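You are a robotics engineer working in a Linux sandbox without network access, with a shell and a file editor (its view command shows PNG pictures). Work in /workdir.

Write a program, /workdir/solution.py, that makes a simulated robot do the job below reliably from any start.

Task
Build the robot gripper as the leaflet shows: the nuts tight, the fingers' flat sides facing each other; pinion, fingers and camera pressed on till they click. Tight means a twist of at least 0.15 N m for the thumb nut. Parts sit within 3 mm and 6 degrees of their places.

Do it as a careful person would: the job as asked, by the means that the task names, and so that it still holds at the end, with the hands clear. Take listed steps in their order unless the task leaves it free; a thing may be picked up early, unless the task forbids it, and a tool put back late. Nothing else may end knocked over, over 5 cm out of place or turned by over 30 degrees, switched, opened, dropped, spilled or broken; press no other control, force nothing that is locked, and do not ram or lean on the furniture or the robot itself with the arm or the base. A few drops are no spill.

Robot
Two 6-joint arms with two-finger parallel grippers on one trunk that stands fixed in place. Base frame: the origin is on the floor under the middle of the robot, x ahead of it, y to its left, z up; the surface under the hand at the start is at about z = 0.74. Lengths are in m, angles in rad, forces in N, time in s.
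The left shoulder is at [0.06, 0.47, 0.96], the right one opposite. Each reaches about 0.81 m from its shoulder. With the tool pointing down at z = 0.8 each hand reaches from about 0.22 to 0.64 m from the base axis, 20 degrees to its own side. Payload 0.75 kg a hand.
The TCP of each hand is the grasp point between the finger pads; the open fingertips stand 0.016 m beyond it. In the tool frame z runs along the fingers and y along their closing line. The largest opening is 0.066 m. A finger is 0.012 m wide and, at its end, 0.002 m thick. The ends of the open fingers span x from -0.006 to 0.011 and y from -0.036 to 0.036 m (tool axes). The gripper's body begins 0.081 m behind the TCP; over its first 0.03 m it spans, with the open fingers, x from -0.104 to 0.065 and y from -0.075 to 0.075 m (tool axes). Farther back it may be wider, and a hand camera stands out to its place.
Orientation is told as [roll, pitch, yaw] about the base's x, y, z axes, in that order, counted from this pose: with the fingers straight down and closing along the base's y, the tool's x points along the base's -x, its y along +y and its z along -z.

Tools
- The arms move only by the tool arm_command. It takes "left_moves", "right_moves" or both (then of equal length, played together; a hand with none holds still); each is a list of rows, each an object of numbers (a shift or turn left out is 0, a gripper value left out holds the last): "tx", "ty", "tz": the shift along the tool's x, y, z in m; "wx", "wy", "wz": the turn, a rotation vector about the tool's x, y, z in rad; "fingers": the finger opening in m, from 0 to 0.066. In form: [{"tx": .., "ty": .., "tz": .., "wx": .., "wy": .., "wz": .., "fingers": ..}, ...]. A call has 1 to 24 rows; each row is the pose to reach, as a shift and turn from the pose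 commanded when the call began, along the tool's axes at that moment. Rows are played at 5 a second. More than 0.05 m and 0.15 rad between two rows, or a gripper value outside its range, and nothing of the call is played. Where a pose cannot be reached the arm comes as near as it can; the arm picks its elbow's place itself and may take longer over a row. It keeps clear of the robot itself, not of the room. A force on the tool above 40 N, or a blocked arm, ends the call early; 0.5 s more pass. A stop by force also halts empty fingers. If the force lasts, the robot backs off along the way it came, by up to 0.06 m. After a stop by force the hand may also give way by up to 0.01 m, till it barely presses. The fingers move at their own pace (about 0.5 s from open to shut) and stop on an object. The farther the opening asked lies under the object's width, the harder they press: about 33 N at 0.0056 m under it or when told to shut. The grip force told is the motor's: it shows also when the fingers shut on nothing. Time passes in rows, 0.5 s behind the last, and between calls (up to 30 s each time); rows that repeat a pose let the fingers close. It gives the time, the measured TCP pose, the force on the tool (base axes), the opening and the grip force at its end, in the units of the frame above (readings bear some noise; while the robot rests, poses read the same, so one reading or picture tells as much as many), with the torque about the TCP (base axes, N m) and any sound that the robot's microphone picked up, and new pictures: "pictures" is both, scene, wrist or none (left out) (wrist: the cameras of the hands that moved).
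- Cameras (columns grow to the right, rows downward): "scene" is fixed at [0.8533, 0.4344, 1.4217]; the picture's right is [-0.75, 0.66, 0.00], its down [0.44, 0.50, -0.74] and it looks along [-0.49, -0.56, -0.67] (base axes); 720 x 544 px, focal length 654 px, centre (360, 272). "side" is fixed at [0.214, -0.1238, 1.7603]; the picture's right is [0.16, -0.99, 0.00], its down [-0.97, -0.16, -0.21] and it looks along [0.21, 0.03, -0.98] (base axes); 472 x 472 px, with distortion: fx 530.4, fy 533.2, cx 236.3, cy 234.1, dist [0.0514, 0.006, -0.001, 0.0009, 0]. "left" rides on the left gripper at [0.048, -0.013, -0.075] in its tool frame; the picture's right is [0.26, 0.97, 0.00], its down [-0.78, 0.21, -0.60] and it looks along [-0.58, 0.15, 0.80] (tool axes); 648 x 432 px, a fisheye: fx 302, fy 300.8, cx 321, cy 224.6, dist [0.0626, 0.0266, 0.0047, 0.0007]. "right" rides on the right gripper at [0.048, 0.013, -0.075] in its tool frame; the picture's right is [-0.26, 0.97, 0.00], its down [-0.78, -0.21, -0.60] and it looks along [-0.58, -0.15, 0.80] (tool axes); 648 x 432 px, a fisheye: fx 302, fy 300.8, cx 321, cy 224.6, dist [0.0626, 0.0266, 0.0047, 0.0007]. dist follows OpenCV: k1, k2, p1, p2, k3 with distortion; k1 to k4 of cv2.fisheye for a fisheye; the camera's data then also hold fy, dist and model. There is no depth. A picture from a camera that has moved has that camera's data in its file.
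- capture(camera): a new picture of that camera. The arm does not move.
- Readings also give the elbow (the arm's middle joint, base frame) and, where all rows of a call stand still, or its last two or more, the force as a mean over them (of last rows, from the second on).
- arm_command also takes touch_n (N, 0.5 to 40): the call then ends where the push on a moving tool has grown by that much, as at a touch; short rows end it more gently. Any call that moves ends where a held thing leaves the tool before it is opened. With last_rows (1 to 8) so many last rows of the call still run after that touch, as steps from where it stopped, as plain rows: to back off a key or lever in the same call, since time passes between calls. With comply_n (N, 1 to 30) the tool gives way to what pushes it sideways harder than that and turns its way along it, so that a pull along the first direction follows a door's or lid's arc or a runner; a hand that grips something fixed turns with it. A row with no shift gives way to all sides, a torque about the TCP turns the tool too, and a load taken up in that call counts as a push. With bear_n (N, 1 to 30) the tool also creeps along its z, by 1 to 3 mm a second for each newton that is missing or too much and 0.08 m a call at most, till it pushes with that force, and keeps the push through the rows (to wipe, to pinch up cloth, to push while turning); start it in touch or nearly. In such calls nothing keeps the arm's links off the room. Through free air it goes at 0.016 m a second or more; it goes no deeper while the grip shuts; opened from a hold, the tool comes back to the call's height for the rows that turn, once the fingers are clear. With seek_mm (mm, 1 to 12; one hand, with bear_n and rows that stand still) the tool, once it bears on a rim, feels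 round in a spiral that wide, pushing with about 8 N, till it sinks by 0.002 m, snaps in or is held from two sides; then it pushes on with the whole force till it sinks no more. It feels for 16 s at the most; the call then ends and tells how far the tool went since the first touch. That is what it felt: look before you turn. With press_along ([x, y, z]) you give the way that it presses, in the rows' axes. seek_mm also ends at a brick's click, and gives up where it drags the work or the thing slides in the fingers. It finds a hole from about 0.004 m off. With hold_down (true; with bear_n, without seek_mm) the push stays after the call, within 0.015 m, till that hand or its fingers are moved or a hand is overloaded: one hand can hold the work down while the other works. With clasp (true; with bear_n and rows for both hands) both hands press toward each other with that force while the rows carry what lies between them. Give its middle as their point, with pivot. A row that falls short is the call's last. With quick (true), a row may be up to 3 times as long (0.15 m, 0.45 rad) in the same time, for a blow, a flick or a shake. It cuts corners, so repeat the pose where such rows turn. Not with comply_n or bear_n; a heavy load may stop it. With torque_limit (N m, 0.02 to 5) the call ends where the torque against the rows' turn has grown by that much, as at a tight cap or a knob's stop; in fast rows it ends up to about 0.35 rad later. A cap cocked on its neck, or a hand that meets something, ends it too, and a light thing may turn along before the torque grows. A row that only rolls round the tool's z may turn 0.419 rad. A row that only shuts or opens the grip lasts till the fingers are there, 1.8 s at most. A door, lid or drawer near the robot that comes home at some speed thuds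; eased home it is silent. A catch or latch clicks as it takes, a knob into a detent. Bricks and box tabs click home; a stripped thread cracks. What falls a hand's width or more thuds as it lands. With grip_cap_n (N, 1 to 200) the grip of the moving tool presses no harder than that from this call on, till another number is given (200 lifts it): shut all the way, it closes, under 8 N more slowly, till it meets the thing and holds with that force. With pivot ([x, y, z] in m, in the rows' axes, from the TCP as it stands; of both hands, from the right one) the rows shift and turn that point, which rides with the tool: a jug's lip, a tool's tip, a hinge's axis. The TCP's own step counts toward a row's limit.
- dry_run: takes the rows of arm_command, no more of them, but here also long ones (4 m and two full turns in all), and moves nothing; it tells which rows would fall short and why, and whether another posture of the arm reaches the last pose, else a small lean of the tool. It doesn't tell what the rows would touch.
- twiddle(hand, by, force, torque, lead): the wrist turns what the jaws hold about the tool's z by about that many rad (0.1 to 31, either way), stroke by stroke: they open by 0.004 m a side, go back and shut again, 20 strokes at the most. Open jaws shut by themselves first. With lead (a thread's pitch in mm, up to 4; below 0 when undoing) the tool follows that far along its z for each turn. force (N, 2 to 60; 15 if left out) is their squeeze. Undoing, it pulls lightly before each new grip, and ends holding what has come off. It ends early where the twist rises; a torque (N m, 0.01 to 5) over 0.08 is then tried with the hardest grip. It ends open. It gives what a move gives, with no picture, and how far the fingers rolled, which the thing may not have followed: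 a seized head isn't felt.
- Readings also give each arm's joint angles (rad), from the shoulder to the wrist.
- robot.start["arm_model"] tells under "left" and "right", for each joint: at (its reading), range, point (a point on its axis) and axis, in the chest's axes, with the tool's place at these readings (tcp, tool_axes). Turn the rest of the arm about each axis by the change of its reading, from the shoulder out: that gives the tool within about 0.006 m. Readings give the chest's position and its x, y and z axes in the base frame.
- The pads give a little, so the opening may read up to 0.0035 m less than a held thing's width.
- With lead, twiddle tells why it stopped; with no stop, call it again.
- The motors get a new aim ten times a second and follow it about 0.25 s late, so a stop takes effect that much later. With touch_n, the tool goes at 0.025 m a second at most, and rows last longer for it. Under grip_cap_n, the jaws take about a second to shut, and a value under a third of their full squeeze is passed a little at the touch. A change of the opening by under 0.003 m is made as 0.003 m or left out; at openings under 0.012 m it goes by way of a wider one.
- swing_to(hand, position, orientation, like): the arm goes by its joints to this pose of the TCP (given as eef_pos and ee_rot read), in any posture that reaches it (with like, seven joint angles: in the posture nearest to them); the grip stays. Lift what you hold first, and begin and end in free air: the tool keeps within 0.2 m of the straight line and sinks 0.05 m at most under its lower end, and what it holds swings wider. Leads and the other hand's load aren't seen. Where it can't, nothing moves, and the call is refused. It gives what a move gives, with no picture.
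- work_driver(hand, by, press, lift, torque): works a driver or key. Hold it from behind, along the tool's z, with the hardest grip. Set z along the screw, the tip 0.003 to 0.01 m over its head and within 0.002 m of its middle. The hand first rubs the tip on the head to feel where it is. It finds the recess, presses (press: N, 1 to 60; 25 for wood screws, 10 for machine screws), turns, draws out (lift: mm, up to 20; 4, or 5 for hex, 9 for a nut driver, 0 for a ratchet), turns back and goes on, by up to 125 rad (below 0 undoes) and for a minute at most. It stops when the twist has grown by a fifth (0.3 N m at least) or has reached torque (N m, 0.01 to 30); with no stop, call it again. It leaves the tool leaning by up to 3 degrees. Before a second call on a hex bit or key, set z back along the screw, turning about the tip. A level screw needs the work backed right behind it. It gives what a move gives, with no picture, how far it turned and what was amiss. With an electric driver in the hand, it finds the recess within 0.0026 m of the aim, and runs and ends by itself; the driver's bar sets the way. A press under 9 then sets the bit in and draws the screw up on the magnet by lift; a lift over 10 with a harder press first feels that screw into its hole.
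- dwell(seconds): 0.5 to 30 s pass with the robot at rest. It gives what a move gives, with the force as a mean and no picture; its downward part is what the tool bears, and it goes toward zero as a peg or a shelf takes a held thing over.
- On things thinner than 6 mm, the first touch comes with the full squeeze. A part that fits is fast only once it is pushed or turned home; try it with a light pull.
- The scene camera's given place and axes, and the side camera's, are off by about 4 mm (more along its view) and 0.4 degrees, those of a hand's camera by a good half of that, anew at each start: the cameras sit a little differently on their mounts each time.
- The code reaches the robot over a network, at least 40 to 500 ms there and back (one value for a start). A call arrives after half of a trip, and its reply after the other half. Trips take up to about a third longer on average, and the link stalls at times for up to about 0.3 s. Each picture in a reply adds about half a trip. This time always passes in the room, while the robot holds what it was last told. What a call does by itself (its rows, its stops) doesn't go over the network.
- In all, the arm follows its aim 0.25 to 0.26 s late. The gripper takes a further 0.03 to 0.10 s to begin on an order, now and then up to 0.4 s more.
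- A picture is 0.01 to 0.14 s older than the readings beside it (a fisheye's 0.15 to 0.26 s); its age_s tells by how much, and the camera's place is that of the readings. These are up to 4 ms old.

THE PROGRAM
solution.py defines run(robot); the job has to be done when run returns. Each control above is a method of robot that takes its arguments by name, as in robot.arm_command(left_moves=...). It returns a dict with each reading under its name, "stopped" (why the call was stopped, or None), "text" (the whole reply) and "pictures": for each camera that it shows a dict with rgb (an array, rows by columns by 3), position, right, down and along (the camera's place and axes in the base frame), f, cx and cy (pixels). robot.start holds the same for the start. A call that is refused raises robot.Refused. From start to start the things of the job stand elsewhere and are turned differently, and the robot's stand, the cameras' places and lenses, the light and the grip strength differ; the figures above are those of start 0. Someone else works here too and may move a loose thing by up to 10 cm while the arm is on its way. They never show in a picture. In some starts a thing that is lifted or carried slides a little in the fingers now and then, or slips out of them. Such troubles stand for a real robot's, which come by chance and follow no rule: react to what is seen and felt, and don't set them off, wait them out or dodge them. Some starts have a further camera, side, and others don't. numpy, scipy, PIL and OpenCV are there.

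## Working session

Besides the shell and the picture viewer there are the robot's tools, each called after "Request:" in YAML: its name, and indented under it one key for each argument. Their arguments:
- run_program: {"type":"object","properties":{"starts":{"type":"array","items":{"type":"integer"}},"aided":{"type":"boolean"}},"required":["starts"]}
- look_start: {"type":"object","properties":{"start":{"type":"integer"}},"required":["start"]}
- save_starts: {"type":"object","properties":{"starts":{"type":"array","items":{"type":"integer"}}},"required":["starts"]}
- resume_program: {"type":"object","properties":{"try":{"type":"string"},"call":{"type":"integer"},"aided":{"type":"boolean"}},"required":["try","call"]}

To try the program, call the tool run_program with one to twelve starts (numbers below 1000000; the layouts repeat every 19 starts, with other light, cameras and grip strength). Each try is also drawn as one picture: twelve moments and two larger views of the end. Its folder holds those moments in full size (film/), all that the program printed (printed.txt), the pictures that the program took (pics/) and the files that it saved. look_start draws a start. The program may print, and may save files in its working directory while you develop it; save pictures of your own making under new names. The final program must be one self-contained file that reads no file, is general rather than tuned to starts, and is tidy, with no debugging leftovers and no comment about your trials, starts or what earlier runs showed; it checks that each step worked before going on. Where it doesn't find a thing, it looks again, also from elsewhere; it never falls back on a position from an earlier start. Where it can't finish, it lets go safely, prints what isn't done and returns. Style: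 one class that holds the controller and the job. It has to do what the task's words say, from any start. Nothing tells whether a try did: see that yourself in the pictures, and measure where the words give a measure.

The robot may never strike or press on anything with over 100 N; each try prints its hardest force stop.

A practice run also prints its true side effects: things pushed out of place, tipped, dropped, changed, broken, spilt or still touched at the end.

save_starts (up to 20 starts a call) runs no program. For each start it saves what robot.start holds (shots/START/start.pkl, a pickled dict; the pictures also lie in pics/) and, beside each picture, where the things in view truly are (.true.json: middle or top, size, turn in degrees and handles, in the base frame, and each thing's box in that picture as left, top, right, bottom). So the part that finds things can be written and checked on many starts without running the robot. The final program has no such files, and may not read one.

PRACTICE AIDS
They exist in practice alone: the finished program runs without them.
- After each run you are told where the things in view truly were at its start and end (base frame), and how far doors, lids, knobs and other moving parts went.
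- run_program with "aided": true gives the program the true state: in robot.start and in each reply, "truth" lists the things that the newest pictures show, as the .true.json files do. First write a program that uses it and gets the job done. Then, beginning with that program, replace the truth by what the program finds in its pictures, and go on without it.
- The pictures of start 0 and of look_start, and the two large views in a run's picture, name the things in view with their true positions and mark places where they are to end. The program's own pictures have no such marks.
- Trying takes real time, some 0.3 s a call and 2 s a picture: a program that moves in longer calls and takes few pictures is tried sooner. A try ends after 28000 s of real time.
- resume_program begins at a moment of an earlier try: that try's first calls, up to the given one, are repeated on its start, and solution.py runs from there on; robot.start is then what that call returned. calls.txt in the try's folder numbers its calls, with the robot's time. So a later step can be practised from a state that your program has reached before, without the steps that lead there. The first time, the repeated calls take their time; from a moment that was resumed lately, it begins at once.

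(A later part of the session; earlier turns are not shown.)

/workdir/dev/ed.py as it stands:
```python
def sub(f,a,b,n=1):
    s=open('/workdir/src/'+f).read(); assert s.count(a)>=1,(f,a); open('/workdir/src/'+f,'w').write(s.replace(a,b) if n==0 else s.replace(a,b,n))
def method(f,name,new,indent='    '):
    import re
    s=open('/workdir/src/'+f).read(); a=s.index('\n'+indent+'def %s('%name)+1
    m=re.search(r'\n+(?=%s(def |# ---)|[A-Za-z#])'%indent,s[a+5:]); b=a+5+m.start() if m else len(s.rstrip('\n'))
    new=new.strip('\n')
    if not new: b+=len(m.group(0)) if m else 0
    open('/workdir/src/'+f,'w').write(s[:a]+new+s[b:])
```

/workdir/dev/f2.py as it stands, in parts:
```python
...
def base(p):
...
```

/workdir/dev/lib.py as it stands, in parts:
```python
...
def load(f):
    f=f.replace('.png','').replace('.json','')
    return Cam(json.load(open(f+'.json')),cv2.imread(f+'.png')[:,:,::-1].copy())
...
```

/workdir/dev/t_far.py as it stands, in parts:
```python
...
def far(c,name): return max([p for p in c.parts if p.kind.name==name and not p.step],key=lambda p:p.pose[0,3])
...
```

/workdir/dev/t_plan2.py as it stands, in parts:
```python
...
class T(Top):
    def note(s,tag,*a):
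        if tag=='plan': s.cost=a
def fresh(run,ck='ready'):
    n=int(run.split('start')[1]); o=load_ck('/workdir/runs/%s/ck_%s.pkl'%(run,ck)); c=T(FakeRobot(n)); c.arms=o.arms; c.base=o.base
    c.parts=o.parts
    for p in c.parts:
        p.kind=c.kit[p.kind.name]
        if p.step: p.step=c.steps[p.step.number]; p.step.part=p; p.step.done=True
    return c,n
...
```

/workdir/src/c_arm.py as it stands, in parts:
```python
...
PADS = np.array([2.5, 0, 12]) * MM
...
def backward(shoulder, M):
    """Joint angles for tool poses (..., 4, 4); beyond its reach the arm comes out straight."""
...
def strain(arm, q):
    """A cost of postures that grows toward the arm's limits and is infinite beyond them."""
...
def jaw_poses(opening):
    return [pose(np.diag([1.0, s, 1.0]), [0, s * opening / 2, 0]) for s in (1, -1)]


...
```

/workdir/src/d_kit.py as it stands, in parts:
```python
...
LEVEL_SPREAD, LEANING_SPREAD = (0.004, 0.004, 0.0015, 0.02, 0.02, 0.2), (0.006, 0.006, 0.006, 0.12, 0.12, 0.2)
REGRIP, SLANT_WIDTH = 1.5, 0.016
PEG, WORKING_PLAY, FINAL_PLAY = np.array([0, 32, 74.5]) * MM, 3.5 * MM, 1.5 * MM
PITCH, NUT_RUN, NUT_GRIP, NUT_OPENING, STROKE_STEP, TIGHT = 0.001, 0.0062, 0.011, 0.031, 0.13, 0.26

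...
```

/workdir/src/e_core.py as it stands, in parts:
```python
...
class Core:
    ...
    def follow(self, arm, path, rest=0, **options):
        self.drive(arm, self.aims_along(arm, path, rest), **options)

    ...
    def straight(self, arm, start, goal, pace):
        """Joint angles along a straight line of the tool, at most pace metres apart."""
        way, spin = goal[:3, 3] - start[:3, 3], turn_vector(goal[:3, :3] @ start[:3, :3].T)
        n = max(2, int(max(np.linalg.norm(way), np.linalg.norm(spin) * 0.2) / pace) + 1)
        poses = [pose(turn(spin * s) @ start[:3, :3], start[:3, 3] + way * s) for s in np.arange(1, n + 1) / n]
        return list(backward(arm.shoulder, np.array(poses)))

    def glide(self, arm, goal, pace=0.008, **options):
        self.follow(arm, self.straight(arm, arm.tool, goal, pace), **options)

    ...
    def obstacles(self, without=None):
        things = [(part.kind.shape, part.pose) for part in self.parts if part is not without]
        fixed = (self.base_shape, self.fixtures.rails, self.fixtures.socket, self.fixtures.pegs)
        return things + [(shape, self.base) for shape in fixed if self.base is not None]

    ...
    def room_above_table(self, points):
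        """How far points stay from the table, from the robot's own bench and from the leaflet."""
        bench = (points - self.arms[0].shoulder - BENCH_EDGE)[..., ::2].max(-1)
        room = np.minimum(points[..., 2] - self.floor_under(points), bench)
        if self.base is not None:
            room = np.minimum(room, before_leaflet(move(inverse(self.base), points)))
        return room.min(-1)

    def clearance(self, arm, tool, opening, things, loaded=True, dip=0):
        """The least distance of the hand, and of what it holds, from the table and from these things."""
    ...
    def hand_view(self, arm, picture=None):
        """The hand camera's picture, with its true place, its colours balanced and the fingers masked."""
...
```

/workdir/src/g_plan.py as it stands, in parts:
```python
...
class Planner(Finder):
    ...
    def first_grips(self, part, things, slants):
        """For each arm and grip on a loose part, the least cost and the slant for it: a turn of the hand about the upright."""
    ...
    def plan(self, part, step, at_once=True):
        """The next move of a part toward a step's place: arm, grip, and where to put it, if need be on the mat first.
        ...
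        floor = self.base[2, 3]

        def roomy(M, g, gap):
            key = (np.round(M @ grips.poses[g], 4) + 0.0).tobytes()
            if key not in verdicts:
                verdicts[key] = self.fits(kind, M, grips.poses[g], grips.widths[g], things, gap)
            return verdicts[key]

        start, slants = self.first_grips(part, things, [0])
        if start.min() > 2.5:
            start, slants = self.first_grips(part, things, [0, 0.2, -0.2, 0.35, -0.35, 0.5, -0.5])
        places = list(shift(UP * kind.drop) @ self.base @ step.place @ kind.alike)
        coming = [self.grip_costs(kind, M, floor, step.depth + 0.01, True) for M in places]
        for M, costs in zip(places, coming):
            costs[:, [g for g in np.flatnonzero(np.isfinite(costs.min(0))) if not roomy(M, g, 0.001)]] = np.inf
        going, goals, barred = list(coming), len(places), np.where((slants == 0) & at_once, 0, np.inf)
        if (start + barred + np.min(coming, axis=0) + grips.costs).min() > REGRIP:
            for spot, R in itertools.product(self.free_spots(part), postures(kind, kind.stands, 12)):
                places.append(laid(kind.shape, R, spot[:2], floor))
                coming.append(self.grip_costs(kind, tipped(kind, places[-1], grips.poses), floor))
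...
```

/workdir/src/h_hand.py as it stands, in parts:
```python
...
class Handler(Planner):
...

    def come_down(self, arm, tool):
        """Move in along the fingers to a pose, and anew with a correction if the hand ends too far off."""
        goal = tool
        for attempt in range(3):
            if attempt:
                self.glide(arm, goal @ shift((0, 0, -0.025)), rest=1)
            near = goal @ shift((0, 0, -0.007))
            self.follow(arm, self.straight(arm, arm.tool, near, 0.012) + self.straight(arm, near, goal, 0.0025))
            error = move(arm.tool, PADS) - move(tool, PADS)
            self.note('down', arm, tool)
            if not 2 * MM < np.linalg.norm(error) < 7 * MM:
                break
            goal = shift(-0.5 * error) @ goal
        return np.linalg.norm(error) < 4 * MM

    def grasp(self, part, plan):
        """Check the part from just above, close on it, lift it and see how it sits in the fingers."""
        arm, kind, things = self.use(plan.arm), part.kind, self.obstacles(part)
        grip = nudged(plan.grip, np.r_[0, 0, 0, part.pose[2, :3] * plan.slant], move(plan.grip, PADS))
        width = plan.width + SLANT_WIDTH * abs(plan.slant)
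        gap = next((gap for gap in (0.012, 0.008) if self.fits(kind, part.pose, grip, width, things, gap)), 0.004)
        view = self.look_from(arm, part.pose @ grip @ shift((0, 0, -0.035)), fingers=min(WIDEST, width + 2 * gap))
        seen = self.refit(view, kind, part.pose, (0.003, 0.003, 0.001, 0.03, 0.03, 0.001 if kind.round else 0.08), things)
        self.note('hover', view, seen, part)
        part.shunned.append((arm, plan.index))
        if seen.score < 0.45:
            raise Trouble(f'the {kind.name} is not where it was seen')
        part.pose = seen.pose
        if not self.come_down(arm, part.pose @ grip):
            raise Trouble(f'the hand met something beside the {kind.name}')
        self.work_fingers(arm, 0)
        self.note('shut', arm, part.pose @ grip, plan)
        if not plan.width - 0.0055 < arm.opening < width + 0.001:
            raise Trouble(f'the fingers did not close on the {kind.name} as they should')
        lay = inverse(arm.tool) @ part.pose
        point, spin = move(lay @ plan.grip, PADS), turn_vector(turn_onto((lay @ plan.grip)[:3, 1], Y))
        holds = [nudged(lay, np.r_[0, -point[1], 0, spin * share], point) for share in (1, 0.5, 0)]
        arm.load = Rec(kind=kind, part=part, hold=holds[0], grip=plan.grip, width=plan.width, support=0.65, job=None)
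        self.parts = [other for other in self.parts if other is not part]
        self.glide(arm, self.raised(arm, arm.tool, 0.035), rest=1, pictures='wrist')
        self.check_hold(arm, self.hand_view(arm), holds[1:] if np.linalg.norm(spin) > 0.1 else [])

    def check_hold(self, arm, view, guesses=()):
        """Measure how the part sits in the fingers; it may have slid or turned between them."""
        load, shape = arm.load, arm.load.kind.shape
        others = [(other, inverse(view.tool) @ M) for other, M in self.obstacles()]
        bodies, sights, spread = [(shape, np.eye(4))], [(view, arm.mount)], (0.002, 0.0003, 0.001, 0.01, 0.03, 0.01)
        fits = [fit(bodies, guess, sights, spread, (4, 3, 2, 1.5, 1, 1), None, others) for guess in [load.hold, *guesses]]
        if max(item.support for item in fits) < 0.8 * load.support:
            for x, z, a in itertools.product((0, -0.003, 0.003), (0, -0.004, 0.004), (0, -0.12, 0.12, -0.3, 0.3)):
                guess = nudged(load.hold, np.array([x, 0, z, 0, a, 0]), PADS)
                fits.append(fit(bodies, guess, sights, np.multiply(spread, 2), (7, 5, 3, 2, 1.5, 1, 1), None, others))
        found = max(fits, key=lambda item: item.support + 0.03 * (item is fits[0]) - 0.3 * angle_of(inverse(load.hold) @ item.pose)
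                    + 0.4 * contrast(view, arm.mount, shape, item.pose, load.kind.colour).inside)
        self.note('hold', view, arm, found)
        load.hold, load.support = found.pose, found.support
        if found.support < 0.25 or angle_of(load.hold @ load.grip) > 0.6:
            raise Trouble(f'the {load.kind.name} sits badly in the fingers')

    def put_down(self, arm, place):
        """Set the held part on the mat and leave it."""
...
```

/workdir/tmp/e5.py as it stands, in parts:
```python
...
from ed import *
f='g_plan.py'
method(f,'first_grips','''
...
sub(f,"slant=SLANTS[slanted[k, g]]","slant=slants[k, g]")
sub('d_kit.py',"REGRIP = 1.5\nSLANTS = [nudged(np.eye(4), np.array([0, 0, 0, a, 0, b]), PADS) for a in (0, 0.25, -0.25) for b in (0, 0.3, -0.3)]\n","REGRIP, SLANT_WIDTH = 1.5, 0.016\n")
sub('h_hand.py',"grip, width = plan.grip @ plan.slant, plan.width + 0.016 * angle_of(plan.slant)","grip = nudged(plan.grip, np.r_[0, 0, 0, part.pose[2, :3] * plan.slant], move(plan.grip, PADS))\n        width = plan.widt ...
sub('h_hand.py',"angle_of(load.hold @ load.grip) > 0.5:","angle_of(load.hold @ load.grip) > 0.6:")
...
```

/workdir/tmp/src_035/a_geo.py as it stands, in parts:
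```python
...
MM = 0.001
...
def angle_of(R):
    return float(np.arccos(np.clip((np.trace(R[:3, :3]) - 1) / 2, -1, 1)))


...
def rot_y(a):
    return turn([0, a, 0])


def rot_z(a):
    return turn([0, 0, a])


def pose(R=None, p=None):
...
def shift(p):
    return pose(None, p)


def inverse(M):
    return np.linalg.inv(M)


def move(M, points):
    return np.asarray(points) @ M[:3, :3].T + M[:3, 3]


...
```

```bash
cd /workdir; cat dev/t_far.py dev/t_plan2.py; cat src/b_vision.py | sed -n 1,140p
```

```text
import sys; sys.path.insert(0,'/workdir/dev')
from t_plan2 import *
def far(c,name): return max([p for p in c.parts if p.kind.name==name and not p.step],key=lambda p:p.pose[0,3])
def report(c,p,slants=(0,0.2,-0.2,0.35,-0.35,0.5,-0.5)):
    things=c.obstacles(p); least,sl=c.first_grips(p,things,list(slants)); G=grips_of(p.kind)
    print(p.kind.name,r1(move(inverse(c.base)@p.pose,p.kind.shape.middle)),'feasible',np.isfinite(least).sum())
    for i in np.argsort(least,axis=None)[:6]:
        k,g=np.unravel_index(i,least.shape)
        if not np.isfinite(least[k,g]): break
        grip=nudged(G.poses[g],np.r_[0,0,0,p.pose[2,:3]*sl[k,g]],move(G.poses[g],PADS)); T=p.pose@grip
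        print('  ',c.arms[k].name,'cost %.2f+%.2f slant %.2f w %.0f tilt %.0f'%(least[k,g],G.costs[g],sl[k,g],G.widths[g]*1e3,np.degrees(np.arccos(-T[2,2]))),backward(c.arms[k].shoulder,T).round(2),'clear %.1f'%(1e3*c.clearance(None,T,G.widths[g]+0.008+SLANT_WIDTH*abs(sl[k,g]),things,False)),'tip z %.1f'%(1e3*(move(T,JAW.corners)[:,2].min()-c.base[2,3])))
if __name__=='__main__':
    c,n=fresh('035_start17','done0'); p=far(c,'pad'); print((inverse(c.base)@p.pose).round(3)); report(c,p)
    c,n=fresh('035_start17','done12'); p=far(c,'pad'); report(c,p)
    c,n=fresh('035_start13','done0'); p=far(c,'nut'); print(p.pose[2,2]); report(c,p)
    p.pose=p.pose@pose(rot_x(np.pi),(0,0,0.016)) if p.pose[2,2]>0 else p.pose; report(c,p)
    c,n=fresh('035_start13','done9'); p=far(c,'nut'); print(p.pose[2,2]); report(c,p)
import sys; sys.path.insert(0,'/workdir/dev')
from t_fix import *
from multiprocessing import Pool
import io,contextlib,re
class T(Top):
    def note(s,tag,*a):
        if tag=='plan': s.cost=a
def fresh(run,ck='ready'):
    n=int(run.split('start')[1]); o=load_ck('/workdir/runs/%s/ck_%s.pkl'%(run,ck)); c=T(FakeRobot(n)); c.arms=o.arms; c.base=o.base
    c.parts=o.parts
    for p in c.parts:
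        p.kind=c.kit[p.kind.name]
        if p.step: p.step=c.steps[p.step.number]; p.step.part=p; p.step.done=True
    return c,n
def survey_views(c,run):
    log=open('/workdir/runs/%s/log.txt'%run).read(); k=int(re.search(r'survey (\d+)',log).group(1)); nb=len(re.findall(r'\] base ',log.split('ready')[0]))
    _,V=views_of(run); m=mounts(run); V=[v for v in V if v[0]>0][nb:nb+k]; out=[]
    for n,name,f,d in V:
        v=load_view(c,name,f,d,m); c.balance(v,v.arm.gain); out.append(v)
    return out
def fail(): raise Trouble()
def job(run):
    o=io.StringIO()
    with contextlib.redirect_stdout(o):
        c,n=fresh(run); f='/workdir/tmp/stk%d.pkl'%n
        if not os.path.exists(f):
            c.parts=[]; c.take_stock(survey_views(c,run)); print('stock',n,len(c.parts)); compare(c.parts,truth_of(n)); pickle.dump([(p.kind.name,p.pose) for p in c.parts],open(f,'wb'))
        c.parts=[Rec(kind=c.kit[k],pose=M,step=None,shunned=[],failures=0,handy=False) for k,M in pickle.load(open(f,'rb'))]
        if 'noplan' in sys.argv: return o.getvalue()
        print('start',n,end=': '); t=time.process_time()
        tl=lambda M,P:np.degrees(np.arccos(np.clip(-(M@P.grip)[2,2],-1,1)))
        def d(part,P):
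            g=nudged(P.grip,np.r_[0,0,0,part.pose[2,:3]*P.slant],move(P.grip,PADS))
            return '%s%d>%d e%.2f'%(P.arm.name[0]+('~%.2f '%P.slant if P.slant else ''),tl(part.pose,P),tl(P.place,P),backward(P.arm.shoulder,part.pose@g)[2])
        for part in c.parts:
            st=c.last_step_for(part)
            if c.gets_hemmed_in(part,st):
                try: P=c.plan(part,st,False) or fail(); print('EARLY',st.name,(move(inverse(c.base),part.pose[:3,3])*1e3).round()[:2],d(part,P),end='; '); part.pose=P.rest
                except Trouble: print('EARLYFAIL',st.name,end='; ')
        for st in c.steps:
            part=next((p for p in c.parts if p.kind.name==st.name and not p.step),None)
            if part is None: continue
            out=''; t1=time.process_time()
            for i in range(5):
                try: P=c.plan(part,st) or fail()
                except Trouble as e: out+='FAIL %s'%(move(inverse(c.base),part.pose[:3,3])*1e3).round()[:2]; part.pose=c.base@st.place; break
                out+=d(part,P)+(', ' if not P.final else ' c%.1f'%c.cost[0]); big=max(tl(part.pose,P),tl(P.place,P))>40; part.pose=P.rest
                if P.final: break
            part.step=st; st.part=part
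            if 'FAIL' in out or i>1 or big or time.process_time()-t1>15: print('%s[%s]'%(st.name,out),end=' ')
        print('%.0fs'%(time.process_time()-t))
    return o.getvalue()
if __name__=='__main__':
    sel=[a for a in sys.argv[1:] if a.isdigit()]
    rs=[r.split('/')[-1] for r in sorted(glob.glob('/workdir/runs/035_*')) if not sel or r.split('start')[1] in sel]
    for x in Pool(2).imap(job,rs): print(x,end='',flush=True)
from a_geo import *


# ---------------------------------------------------------------- pictures

MAT_COLOUR = np.array([150, 180, 205], np.float32)


def make_view(picture):
    """A picture with its lens and place; covers are (shape, pose in the camera's axes, margin) of what hides it."""
    image = cv2.GaussianBlur(np.asarray(picture['rgb']).astype(np.float32), (0, 0), 0.7)
    return Rec(image=image, lens=lens_of(picture), camera=place_of(picture), gain=np.ones(3, np.float32),
               covers=[], arm=None)


def in_picture(view, points):
    """Pixels of points given in the camera's axes, and which of them lie in the picture."""
    px = project(view.lens, points)
    h, w = view.image.shape[:2]
    inside = (points[..., 2] > 0.01) & (px > 3).all(-1) & (px < (w - 4, h - 4)).all(-1)
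    if view.lens.fisheye:
        inside &= np.linalg.norm(px - view.lens.c, axis=-1) < 0.54 * w
    return px, inside


def likeness(rgb, colour):
    """From -1 to 1: how well balanced pixels match one of the kit's colours."""
    logs = np.log(rgb + 8)
    u, v, light = logs[..., 0] - logs[..., 1], logs[..., 2] - logs[..., 1], rgb.max(-1)
    tests = {
        'red': lambda: [(u - 0.55) / 0.25, (v + 0.55) / 0.2],
        'blue': lambda: [(v - 0.4) / 0.12],
        'yellow': lambda: [(-v - 0.9 * u - 0.32) / 0.1, (0.36 - 0.15 * v - u) / 0.08],
        'orange': lambda: [(u - 0.34 + 0.15 * v) / 0.08, (-v - 0.35) / 0.15],
        'black': lambda: [(np.maximum(58, 118 - 190 * np.abs(u - v)) - light) / 15, (0.4 - np.abs(u)) / 0.1],
        'grey': lambda: [(np.clip(300 - 1300 * np.abs(u - v + 0.04), 58, 165) - light) / 15, (0.3 - np.abs(u)) / 0.1],
        'white': lambda: [(light - 90) / 20, (u - v + 0.14) / 0.07, (0.28 - u + v) / 0.07],
        'mat': lambda: [(light - 100) / 20, (v - u - 0.17) / 0.06, (0.55 - v + u) / 0.1],
    }
    return np.clip(np.minimum.reduce(tests[colour]()), -1, 1).astype(np.float32)


def seen_edges(view, shape, M, covers):
    """Indices of the edge points that a view shows of a shape at M; poses are in the camera's axes."""
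    eye = inverse(M)[:3, 3]
    d = unit(eye - shape.points)
    f1, f2 = (d * shape.n1).sum(1), (d * shape.n2).sum(1)
    facing = np.where(shape.kind == 1, f1 * f2 < 0, np.maximum(f1, f2) > 0.03)
    i = np.flatnonzero(facing | ~shape.convex & (shape.kind == 0))
    i = i[in_picture(view, move(M, shape.points[i]))[1]]
    for other, N, margin in covers:
        back = inverse(N)
        i = i[~blocked(other, back[:3, 3], move(back @ M, shape.points[i]), -margin)]
    return i[~blocked(shape, eye, shape.points[i])]


def contour_sides(shape, eye, i):
    """For edge points on a shape's contour the direction out of it, for the others zero."""
    across = unit(np.cross(shape.tangents[i], shape.points[i] - eye))
    hit = [blocked(shape, eye, eye + 3 * (shape.points[i] + s * 0.5 * MM * across - eye), 0) for s in (-1, 1)]
    return across * (hit[0].astype(float) - hit[1])[:, None]


def edge_lines(view, points, tangents):
    """Pixels of edge points (camera's axes), the edges' normals there, and the pixels gained along them per metre."""
    px, J = pixel_jacobian(view.lens, points)
    t = unit(np.einsum('nij,nj->ni', J, tangents))
    normal = np.stack([-t[:, 1], t[:, 0]], -1)
    return px, normal, np.einsum('ni,nij->nj', normal, J)


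def edge_offsets(view, px, normal, edge, sigma):
    """For each point the offset of the picture's likeliest edge along its normal, and that edge's strength."""
    reach = np.ceil(2.5 * sigma)
    s = np.arange(-reach - 1, reach + 1.01, 0.5)
    colours = sample(view.image, px[:, None] + normal[:, None] * s[None, :, None]) * view.gain
    level = colours.mean(-1)[:, 2:-2]
    colours = (colours / 128) ** 1.4 * 91
    slope = colours[:, 2:] - colours[:, :-2]
    total, count = slope.copy(), np.ones(len(px))
    for k in (1, 2):
        same = edge[k:] == edge[:-k]
        total[k:][same] += slope[:-k][same]
        total[:-k][same] += slope[k:][same]
        count[k:] += same
        count[:-k] += same
    g = np.sqrt((total ** 2).sum(-1)) / count[:, None]
    left, mid, right, s = g[:, :-2], g[:, 1:-1], g[:, 2:], s[2:-2]
    strength = mid ** 2 / (mid ** 2 + 0.4 * (level + 10) * (level / 128 + 0.01) ** 0.8)
    merit = np.where((mid >= left) & (mid > right), strength * np.exp(-0.5 * (s / sigma) ** 2), 0)
    rows, best = np.arange(len(px)), merit.argmax(1)
    a, b, c = left[rows, best], mid[rows, best], right[rows, best]
    offset = s[best] + 0.25 * np.clip((c - a) / np.maximum(2 * b - a - c, 1e-6), -1, 1)
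    return offset, np.where(merit[rows, best] > 0, strength[rows, best], 0)


def colour_offsets(view, px, outward, colour, sigma):
    """For each contour point the offset outward at which the colour ends, and how sharply it does."""
    reach = int(np.ceil(2 * sigma))
    s = np.arange(-reach - 3, reach + 3.01)
    like = likeness(sample(view.image, px[:, None] + outward[:, None] * s[None, :, None]) * view.gain, colour)
    step = (like[:, :-5] + like[:, 1:-4] + like[:, 2:-3] - like[:, 3:-2] - like[:, 4:-1] - like[:, 5:]) / 6
    s = s[2:-3] + 0.5
    best = (step * np.exp(-0.25 * (s / sigma) ** 2)).argmax(1)
    return s[best], np.clip(step[np.arange(len(px)), best], 0, 1)


def nudged(M, x, about):
    """A pose shifted by x[:3] and turned by x[3:] about a point."""
    R = turn(x[3:])
    return pose(R, about + x[:3] - R @ about) @ M


def fit(bodies, M, sights, spread, sigmas, colour=None, others=()):
    """Refine the pose M of a rigid group of (shape, pose) on the edges in some (view, camera pose).

    spread: how far M may be off, in shift and turn. sigmas: search widths in pixels, round by round;
    with a colour, those over 2 go by that colour's contour. others: (shape, pose) that may stand in front."""
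    start, middle = M, move(bodies[0][1], bodies[0][0].middle)
    prior = np.diag(1 / np.asarray(spread, float) ** 2)
    seen, known, support, count = [], np.zeros((6, 6)), 0.0, 0
    for round_, sigma in enumerate(sigmas):
        if round_ % 3 == 0:
            seen = [piece for view, camera in sights for piece in seen_pieces(bodies, M, view, camera, others, colour)]
        about = move(M, middle)
        known, pull, support, count = np.zeros((6, 6)), np.zeros(6), 0.0, 0
        for view, camera, points, tangents, edge, outward in seen:
            to_camera = inverse(camera) @ M
            px, normal, gain = edge_lines(view, move(to_camera, points), tangents @ to_camera[:3, :3].T)
            if colour and sigma > 2:
                side = np.sign((gain * (outward @ to_camera[:3, :3].T)).sum(1))
                offset, weight = colour_offsets(view, px, normal * side[:, None], colour, sigma)
                offset, weight = offset * side, weight * side ** 2
            else:
                offset, weight = edge_offsets(view, px, normal, edge, sigma)
            support += (weight * np.exp(-0.5 * (offset / 0.7) ** 2)).sum()
            count += len(px)
            weight = weight / (1 + (offset / (0.6 * sigma)) ** 2) / max(2, sigma) ** 2 * 2
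            gain = gain @ camera[:3, :3].T
            J = np.hstack([gain, np.cross(move(M, points) - about, gain)])
```

```bash
cd /workdir; cat > dev/t_gut.py <<'E'
import sys; sys.path.insert(0,'/workdir/dev')
from t_far import *
c,n=fresh('035_start17',sys.argv[1]); p=far(c,'pad'); things=c.obstacles(p)
print(c.base[:3,3],(inverse(c.base)@p.pose).round(3))
mid=move(p.pose,p.kind.shape.middle)
for arm in c.arms:
    d=mid-arm.shoulder; print(arm.name,np.hypot(*d[:2]),np.degrees(np.arctan2(d[1],d[0])))
    for flip in (0,1):
      for az in np.radians([0,10,20,30,40,50,60])*-arm.side:
        row=''
        for tilt in np.radians([30,35,40,45,50,55,60,70]):
            R=rot_z(az)@rot_y(-tilt)@rot_z(np.pi*flip)@DOWN
            T=pose(R,mid+UP*0.002-R@PADS); q=backward(arm.shoulder,T); s=max(strain(arm,q),strain(arm,backward(arm.shoulder,shift(UP*0.02)@T)))
            op=0.034
            tab=min(c.room_above_table(move(T@N,JAW.corners)) for N in jaw_poses(op)); 
            row+=' | e%.2f %s %5.1f %5.1f'%(q[2],'ok' if np.isfinite(s) else '--',tab*1e3,c.clearance(None,T,op,things,False)*1e3)
        print(flip,'az %3.0f'%np.degrees(az),row)
E
python dev/t_gut.py done0
```

```text
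[ 0.46 -0.    0.75] [[-0.11  0.    0.99  0.12]
 [ 0.99  0.    0.11 -0.03]
 [-0.    1.   -0.   -0.  ]
 [ 0.    0.    0.    1.  ]]
right 0.6923768838046389 39.69812690224539
0 az   0  | e0.00 --   1.4  -1.1 | e0.00 --   1.2  -1.5 | e0.34 --   1.1  -4.2 | e0.47 --   1.0 -10.5 | e0.56 --   1.0 -17.3 | e0.62 --   1.0 -18.3 | e0.65 --   1.1 -22.2 | e0.68 --  -6.0 -30.1
0 az  10  | e0.11 --   1.4  -0.2 | e0.42 --   1.2 -10.6 | e0.57 ok   1.1 -17.3 | e0.68 ok   1.0 -17.4 | e0.75 ok   1.0 -17.5 | e0.81 ok   1.0 -17.5 | e0.85 ok   1.1 -18.9 | e0.89 ok  -6.0 -30.1
0 az  20  | e0.36 --   1.4   0.8 | e0.56 ok   1.2  -9.6 | e0.69 ok   1.1 -17.4 | e0.80 ok   1.0 -17.4 | e0.88 ok   1.0 -17.5 | e0.94 ok   1.0 -17.4 | e0.98 ok   1.1 -17.8 | e1.02 --  -6.0 -30.1
0 az  30  | e0.45 ok   1.4  -1.1 | e0.63 ok   1.2 -11.5 | e0.76 ok   1.1 -14.8 | e0.86 ok   1.0 -15.9 | e0.94 --   1.0 -17.1 | e1.01 --   1.0 -17.2 | e1.05 --   1.1 -19.5 | e1.10 --  -6.0 -30.1
0 az  40  | e0.47 ok   1.4   1.4 | e0.65 ok   1.2   1.2 | e0.78 ok   1.1   1.1 | e0.88 ok   1.0  -4.4 | e0.96 --   1.0 -15.4 | e1.03 --   1.0 -19.8 | e1.07 --   1.1 -23.6 | e1.12 --  -6.0 -30.1
0 az  50  | e0.44 ok   1.4   1.4 | e0.63 ok   1.2   1.2 | e0.76 ok   1.1  -0.6 | e0.86 ok   1.0 -10.8 | e0.94 ok   1.0 -17.2 | e1.00 --   1.0 -17.2 | e1.05 --   1.1 -17.2 | e1.10 --  -6.0 -30.1
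0 az  60  | e0.35 --  -8.6  -8.6 | e0.55 ok   0.9   0.2 | e0.69 ok   1.0  -1.0 | e0.79 ok   1.0  -1.0 | e0.87 ok   1.0  -3.9 | e0.93 ok   1.0  -4.0 | e0.97 ok   0.9 -11.3 | e1.02 --  -6.0 -30.1
1 az   0  | e0.00 --   2.0  -4.8 | e0.17 --   1.9 -13.3 | e0.38 --   1.8 -18.8 | e0.50 --   1.8 -18.9 | e0.58 --   1.8 -18.7 | e0.63 --   1.9 -29.8 | e0.66 --   2.0 -42.4 | e0.68 --  -8.8 -66.7
1 az  10  | e0.24 --   2.0 -11.8 | e0.47 --   1.9 -11.9 | e0.60 ok   1.8 -16.0 | e0.70 ok   1.8 -17.6 | e0.77 ok   1.8 -18.4 | e0.83 ok   1.9 -29.8 | e0.86 ok   2.0 -42.4 | e0.89 ok  -8.8 -66.7
1 az  20  | e0.42 --   2.0 -16.2 | e0.60 ok   1.9 -19.0 | e0.72 ok   1.8 -18.8 | e0.82 ok   1.8 -15.6 | e0.89 ok   1.8 -18.7 | e0.95 ok   1.9 -29.8 | e0.99 ok   2.0 -42.4 | e1.03 --  -8.8 -66.7
1 az  30  | e0.50 ok   2.0  -5.8 | e0.67 ok   1.9  -5.8 | e0.79 ok   1.8  -6.0 | e0.89 ok   1.8  -8.4 | e0.96 --   1.8 -16.9 | e1.02 --   1.9 -29.8 | e1.06 --   2.0 -42.4 | e1.10 --  -8.8 -66.7
1 az  40  | e0.53 --   2.0   2.0 | e0.69 --   1.9   1.9 | e0.81 --   1.8   1.3 | e0.91 --   1.8  -9.4 | e0.98 --   1.8 -18.2 | e1.04 --   1.9 -29.8 | e1.08 --   2.0 -42.4 | e1.13 --  -8.8 -66.7
1 az  50  | e0.50 ok   1.4   1.4 | e0.67 ok   1.5   1.5 | e0.79 ok   1.8  -5.6 | e0.88 ok   1.8 -15.5 | e0.96 --   1.8 -17.2 | e1.02 --   1.9 -29.8 | e1.06 --   2.0 -42.4 | e1.10 --  -8.8 -66.7
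1 az  60  | e0.42 --   0.5   0.5 | e0.59 ok   0.7  -1.0 | e0.72 ok   0.9  -1.0 | e0.81 ok   1.2  -4.0 | e0.89 ok   1.4 -16.9 | e0.94 ok   1.2 -29.8 | e0.98 ok   1.0 -42.4 | e1.02 --  -8.8 -66.7
left 0.7290778539498414 -43.055841536119324
0 az  -0  | e0.00 --   1.4  -1.1 | e0.00 --   1.2  -1.5 | e0.00 --   1.1  -4.2 | e0.00 --   1.0 -10.5 | e0.00 --   1.0 -17.3 | e0.00 --   1.0 -18.3 | e0.00 --   1.1 -22.2 | e0.00 --  -6.0 -30.1
0 az -10  | e0.00 --   1.4   1.4 | e0.00 --   1.2   1.2 | e0.00 --   1.1   0.5 | e0.00 --   1.0  -8.9 | e0.09 --   1.0 -19.3 | e0.31 --   1.0 -22.5 | e0.40 --   1.1 -22.5 | e0.47 --  -6.0 -30.1
0 az -20  | e0.00 --   1.4   1.4 | e0.00 --   1.2   1.2 | e0.00 --   1.1  -5.2 | e0.31 --   1.0 -10.1 | e0.47 --   1.0 -16.5 | e0.57 --   1.0 -17.4 | e0.64 --   1.1 -17.5 | e0.70 --  -6.0 -30.1
0 az -30  | e0.00 --   1.4   1.4 | e0.00 --   1.2   1.2 | e0.26 --   1.1  -2.1 | e0.48 --   1.0  -5.9 | e0.61 --   1.0 -11.1 | e0.70 ok   1.0 -13.7 | e0.76 ok   1.1 -15.6 | e0.83 --  -6.0 -30.1
0 az -40  | e0.00 --   1.4   1.4 | e0.00 --   1.2   1.2 | e0.34 --   1.1  -1.1 | e0.53 --   1.0  -4.8 | e0.66 ok   1.0 -10.2 | e0.75 --   1.0 -12.6 | e0.81 --   1.1 -15.8 | e0.88 --  -6.0 -30.1
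0 az -50  | e0.00 --   1.4   1.4 | e0.00 --   1.2   1.2 | e0.32 --   1.1  -2.9 | e0.52 --   1.0  -6.8 | e0.65 ok   1.0 -11.0 | e0.73 --   1.0 -12.2 | e0.80 --   1.1 -12.8 | e0.86 --  -6.0 -30.1
0 az -60  | e0.00 --  -8.6  -8.6 | e0.00 --   0.9   0.9 | e0.17 --   1.1   1.1 | e0.43 --   1.0   1.0 | e0.56 --   1.0  -0.2 | e0.66 --   1.0  -4.2 | e0.72 ok   0.9 -11.3 | e0.79 --  -6.0 -30.1
1 az  -0  | e0.00 --   2.0  -4.8 | e0.00 --   1.9 -13.3 | e0.00 --   1.8 -18.8 | e0.00 --   1.8 -18.9 | e0.00 --   1.8 -18.7 | e0.00 --   1.9 -29.8 | e0.00 --   2.0 -42.4 | e0.00 --  -8.8 -66.7
1 az -10  | e0.00 --   2.0 -15.7 | e0.00 --   1.9 -19.0 | e0.00 --   1.8 -19.0 | e0.00 --   1.8 -19.0 | e0.18 --   1.8 -21.6 | e0.34 --   1.9 -29.8 | e0.41 --   2.0 -42.4 | e0.47 --  -8.8 -66.7
1 az -20  | e0.00 --   2.0  -8.4 | e0.00 --   1.9 -12.7 | e0.00 --   1.8 -15.4 | e0.36 --   1.8 -17.6 | e0.50 --   1.8 -18.5 | e0.59 --   1.9 -29.8 | e0.65 --   2.0 -42.4 | e0.71 --  -8.8 -66.7
1 az -30  | e0.00 --   2.0  -8.2 | e0.00 --   1.9 -11.2 | e0.33 --   1.8 -11.4 | e0.52 --   1.8 -11.4 | e0.63 ok   1.8 -16.9 | e0.72 ok   1.9 -29.8 | e0.77 ok   2.0 -42.4 | e0.83 --  -8.8 -66.7
1 az -40  | e0.00 --   2.0 -19.0 | e0.00 --   1.9 -19.0 | e0.41 --   1.8 -19.0 | e0.57 ok   1.8 -19.0 | e0.68 ok   1.8 -19.0 | e0.77 --   1.9 -29.8 | e0.82 --   2.0 -42.4 | e0.88 --  -8.8 -66.7
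1 az -50  | e0.00 --   1.4  -3.5 | e0.00 --   1.6  -4.1 | e0.39 --   1.8  -4.1 | e0.56 --   1.8  -9.2 | e0.67 ok   1.8 -16.9 | e0.75 --   1.9 -29.8 | e0.81 --   2.0 -42.4 | e0.87 --  -8.8 -66.7
1 az -60  | e0.00 --   0.5   0.5 | e0.00 --   0.7   0.7 | e0.27 --   1.0   1.0 | e0.47 --   1.2  -4.0 | e0.59 --   1.5 -16.9 | e0.68 ok   1.2 -29.8 | e0.74 --   1.1 -42.4 | e0.79 --  -8.8 -66.7
```

```bash
cd /workdir; cat > tmp/e1.py <<'E'
import sys; sys.path.insert(0,'/workdir/dev')
from ed import *
sub('g_plan.py','''        start, slants = self.first_grips(part, things, [0])
        if start.min() > 2.5:
            start, slants = self.first_grips(part, things, [0, 0.2, -0.2, 0.35, -0.35, 0.5, -0.5])
''','''        for most, enough in ((1, 2.5), (7, 4), (None, 0)):
            start, slants = self.first_grips(part, things, SLANTS[:most])
            if start.min() < enough:
                break
''')
sub('d_kit.py','REGRIP, SLANT_WIDTH = 1.5, 0.016\n','REGRIP, SLANT_WIDTH = 1.5, 0.016\nSLANTS = [0] + [sign * angle for angle in (0.2, 0.35, 0.5, 0.6, 0.7, 0.8) for sign in (1, -1)]\n')
method('h_hand.py','come_down','''
    def come_down(self, arm, tool):
        """Move in along the fingers to a pose, and anew with a correction if the hand ends too far off."""
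        correction = np.zeros(3)
        for attempt in range(3):
            goal = tool @ shift(correction)
            if attempt:
                self.glide(arm, goal @ shift((0, 0, -0.025)), rest=1)
            near = goal @ shift((0, 0, -0.007))
            self.follow(arm, self.straight(arm, arm.tool, near, 0.012) + self.straight(arm, near, goal, 0.0025))
            error = move(inverse(tool) @ arm.tool, PADS) - PADS
            self.note('down', arm, tool)
            if not 2 * MM < np.linalg.norm(error) < 7 * MM:
                break
            correction = np.minimum(correction - 0.5 * error, (1, 1, MM))
        return np.linalg.norm(error) < 4 * MM
''')
sub('h_hand.py','''hold=holds[0], grip=plan.grip, width=plan.width, support=0.65, job=None)''','''hold=holds[0], settled=holds[0], grip=plan.grip, width=plan.width, support=0.65,
                       job=None)''')
sub('h_hand.py','''        self.check_hold(arm, self.hand_view(arm), holds[1:] if np.linalg.norm(spin) > 0.1 else [])
''','''        self.check_hold(arm, self.hand_view(arm), holds[1:] if np.linalg.norm(spin) > 0.1 else [])
        arm.load.grip = grip if angle_of(arm.load.hold @ grip) < angle_of(arm.load.hold @ plan.grip) else plan.grip
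''')
sub('h_hand.py','''for guess in [load.hold, *guesses]]''','''for guess in [load.settled, *guesses]]''')
sub('h_hand.py','''        load.hold, load.support = found.pose, found.support
''','''        load.hold, load.support = found.pose, found.support
        slid = move(load.hold @ inverse(load.settled), PADS) - PADS
        if np.linalg.norm(slid - SIGHT * (slid @ SIGHT)) > 0.7 * MM or angle_of(inverse(load.settled) @ load.hold) > 0.03:
            load.settled = load.hold
''')
E
grep -n "load.grip\|\.grip\b" src/*.py | cut -c1-170; sed -n 140,238p src/b_vision.py
```

```text
src/h_hand.py:26:        grip = nudged(plan.grip, np.r_[0, 0, 0, part.pose[2, :3] * plan.slant], move(plan.grip, PADS))
src/h_hand.py:43:        point, spin = move(lay @ plan.grip, PADS), turn_vector(turn_onto((lay @ plan.grip)[:3, 1], Y))
src/h_hand.py:45:        arm.load = Rec(kind=kind, part=part, hold=holds[0], grip=plan.grip, width=plan.width, support=0.65, job=None)
src/h_hand.py:64:        if found.support < 0.25 or angle_of(load.hold @ load.grip) > 0.6:
            J = np.hstack([gain, np.cross(move(M, points) - about, gain)])
            known += J.T @ (J * weight[:, None])
            pull += J.T @ (weight * offset)
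        gone = np.r_[about - move(start, middle), turn_vector(M[:3, :3] @ start[:3, :3].T)]
        M = nudged(M, np.linalg.solve(known + prior, pull - prior @ gone), about)
    return Rec(pose=M, known=known, support=support / (count + 10), count=count)


def seen_pieces(bodies, M, view, camera, others, colour):
    """The edge points that a view shows of each body of a group, in the group's axes."""
    back = inverse(camera)
    placed = [(shape, back @ M @ N, 0.3 * MM) for shape, N in bodies]
    front = view.covers + [(shape, back @ N, MM) for shape, N in others]
    for k, (shape, N) in enumerate(bodies):
        i = seen_edges(view, shape, placed[k][1], front + placed[:k] + placed[k + 1:])
        if len(i):
            outward = contour_sides(shape, inverse(placed[k][1])[:3, 3], i) @ N[:3, :3].T if colour else None
            yield view, camera, move(N, shape.points[i]), shape.tangents[i] @ N[:3, :3].T, shape.edge[i], outward


def paint(canvas, shape, M, focal, value=1, grow=0):
    """Draw the silhouette of a shape at M into the middle of a pinhole picture."""
    points = move(M, shape.corners)
    px = points[:, :2] / np.maximum(points[:, 2:], 0.004) * focal + (len(canvas) - 1) / 2
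    px = np.clip(px * 16, -3e5, 3e5).astype(np.int32)
    for solid in shape.slices:
        if points[solid, 2].max() > 0.004:
            hull = cv2.convexHull(px[solid])
            cv2.fillConvexPoly(canvas, hull, value, cv2.LINE_8, 4)
            if grow:
                cv2.polylines(canvas, [hull], True, value, 2 * grow, cv2.LINE_8, 4)
    return canvas


def make_patch(view, camera, point, half, size, others=()):
    """A square pinhole picture round a point, half metres to each side, with a mask of what is not hidden."""
    target = move(inverse(camera), point)
    along = unit(target)
    right = unit(np.cross([0, 1, 0], along))
    axes = pose(np.stack([right, np.cross(along, right), along], 1))
    focal = (size - 1) / 2 * np.linalg.norm(target) / half
    steps = (np.arange(size) - (size - 1) / 2) / focal
    grid = np.stack([*np.meshgrid(steps, steps), np.ones((size, size))], -1)
    px, inside = in_picture(view, grid @ axes[:3, :3].T)
    hidden = np.zeros((size, size), np.uint8)
    for shape, N, _ in view.covers:
        paint(hidden, shape, inverse(axes) @ N, focal, grow=1)
    for shape, N in others:
        paint(hidden, shape, inverse(camera @ axes) @ N, focal)
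    return Rec(rgb=sample(view.image, px) * view.gain, free=inside & (hidden == 0), focal=focal, camera=camera @ axes,
               ways=grid.reshape(-1, 3) @ (camera @ axes)[:3, :3].T)


def colour_fills(patch, groups, others):
    """For groups of the same shapes at different poses: how many pixels of a patch would show each group
    against a ground of another colour, and by how many more of these have its colours than not."""
    eye, colours = patch.camera[:3, 3], [shape.colours[0] for shape, _ in groups[0]]
    ground = entries(others, eye, patch.ways)
    nearest, distance = ground.argmin(0), ground.min(0)
    telling = np.array([patch.free.ravel() & (np.array([colour not in shape.colours for shape, _ in others])[nearest]
                                              | np.isinf(distance)) for colour in colours])
    likes, counts, sums = np.array([likeness(patch.rgb, colour).ravel() for colour in colours]), [], []
    for group in groups:
        own = entries(group, eye, patch.ways)
        shown = (own == own.min(0)) & (own < distance) & telling
        counts.append(shown.sum())
        sums.append(likes[shown].sum())
    return np.array(counts), np.array(sums)


def stencil(shape, M, focal, size):
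    """A shape's silhouette and a narrow band round it."""
    inner = paint(np.zeros((size, size), np.uint8), shape, M, focal)
    inner = cv2.erode(inner, np.ones((2, 2), np.uint8), anchor=(0, 0)) | cv2.erode(inner, np.ones((2, 2), np.uint8))
    return inner.astype(np.float32), (cv2.dilate(inner, np.ones((7, 7), np.uint8)) - inner).astype(np.float32)


def match_outlines(patch, colour, shape, poses, size):
    """Slide the silhouette of each pose over a patch; gives (contrast, pose turned to its best place)."""
    like = likeness(patch.rgb, colour) * patch.free
    eye, back, found = patch.camera[:3, 3], inverse(patch.camera), []
    for M in poses:
        inner, band = stencil(shape, back @ M, patch.focal, size)
        weights = inner / (inner.sum() + 1) - band / (band.sum() + 1)
        _, best, _, place = cv2.minMaxLoc(cv2.matchTemplate(like, weights, cv2.TM_CCORR))
        off = (np.array(place) - (len(like) - size) / 2) / patch.focal
        middle = move(M, shape.middle)
        ray = patch.camera[:3, :3] @ np.r_[off, 1]
        found.append((best / 2, M, eye + unit(ray) * np.linalg.norm(middle - eye) - middle))
    return sorted(found, key=lambda item: -item[0])


def contrast(view, camera, shape, M, colour, others=()):
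    """From -1 to 1, how well a shape at M fills a blot of its colour; and how much of it is in sight."""
    patch = make_patch(view, camera, move(M, shape.middle), 1.25 * shape.radius, 96, others)
    inner, band = stencil(shape, inverse(patch.camera) @ M, patch.focal, 96)
    like, inner_seen, band_seen = likeness(patch.rgb, colour), inner * patch.free, band * patch.free
    return Rec(inside=(like * inner_seen).sum() / (inner_seen.sum() + 5), seen=inner_seen.sum() / (inner.sum() + 1),
               outside=(like * band_seen).sum() / (band_seen.sum() + 5))
```

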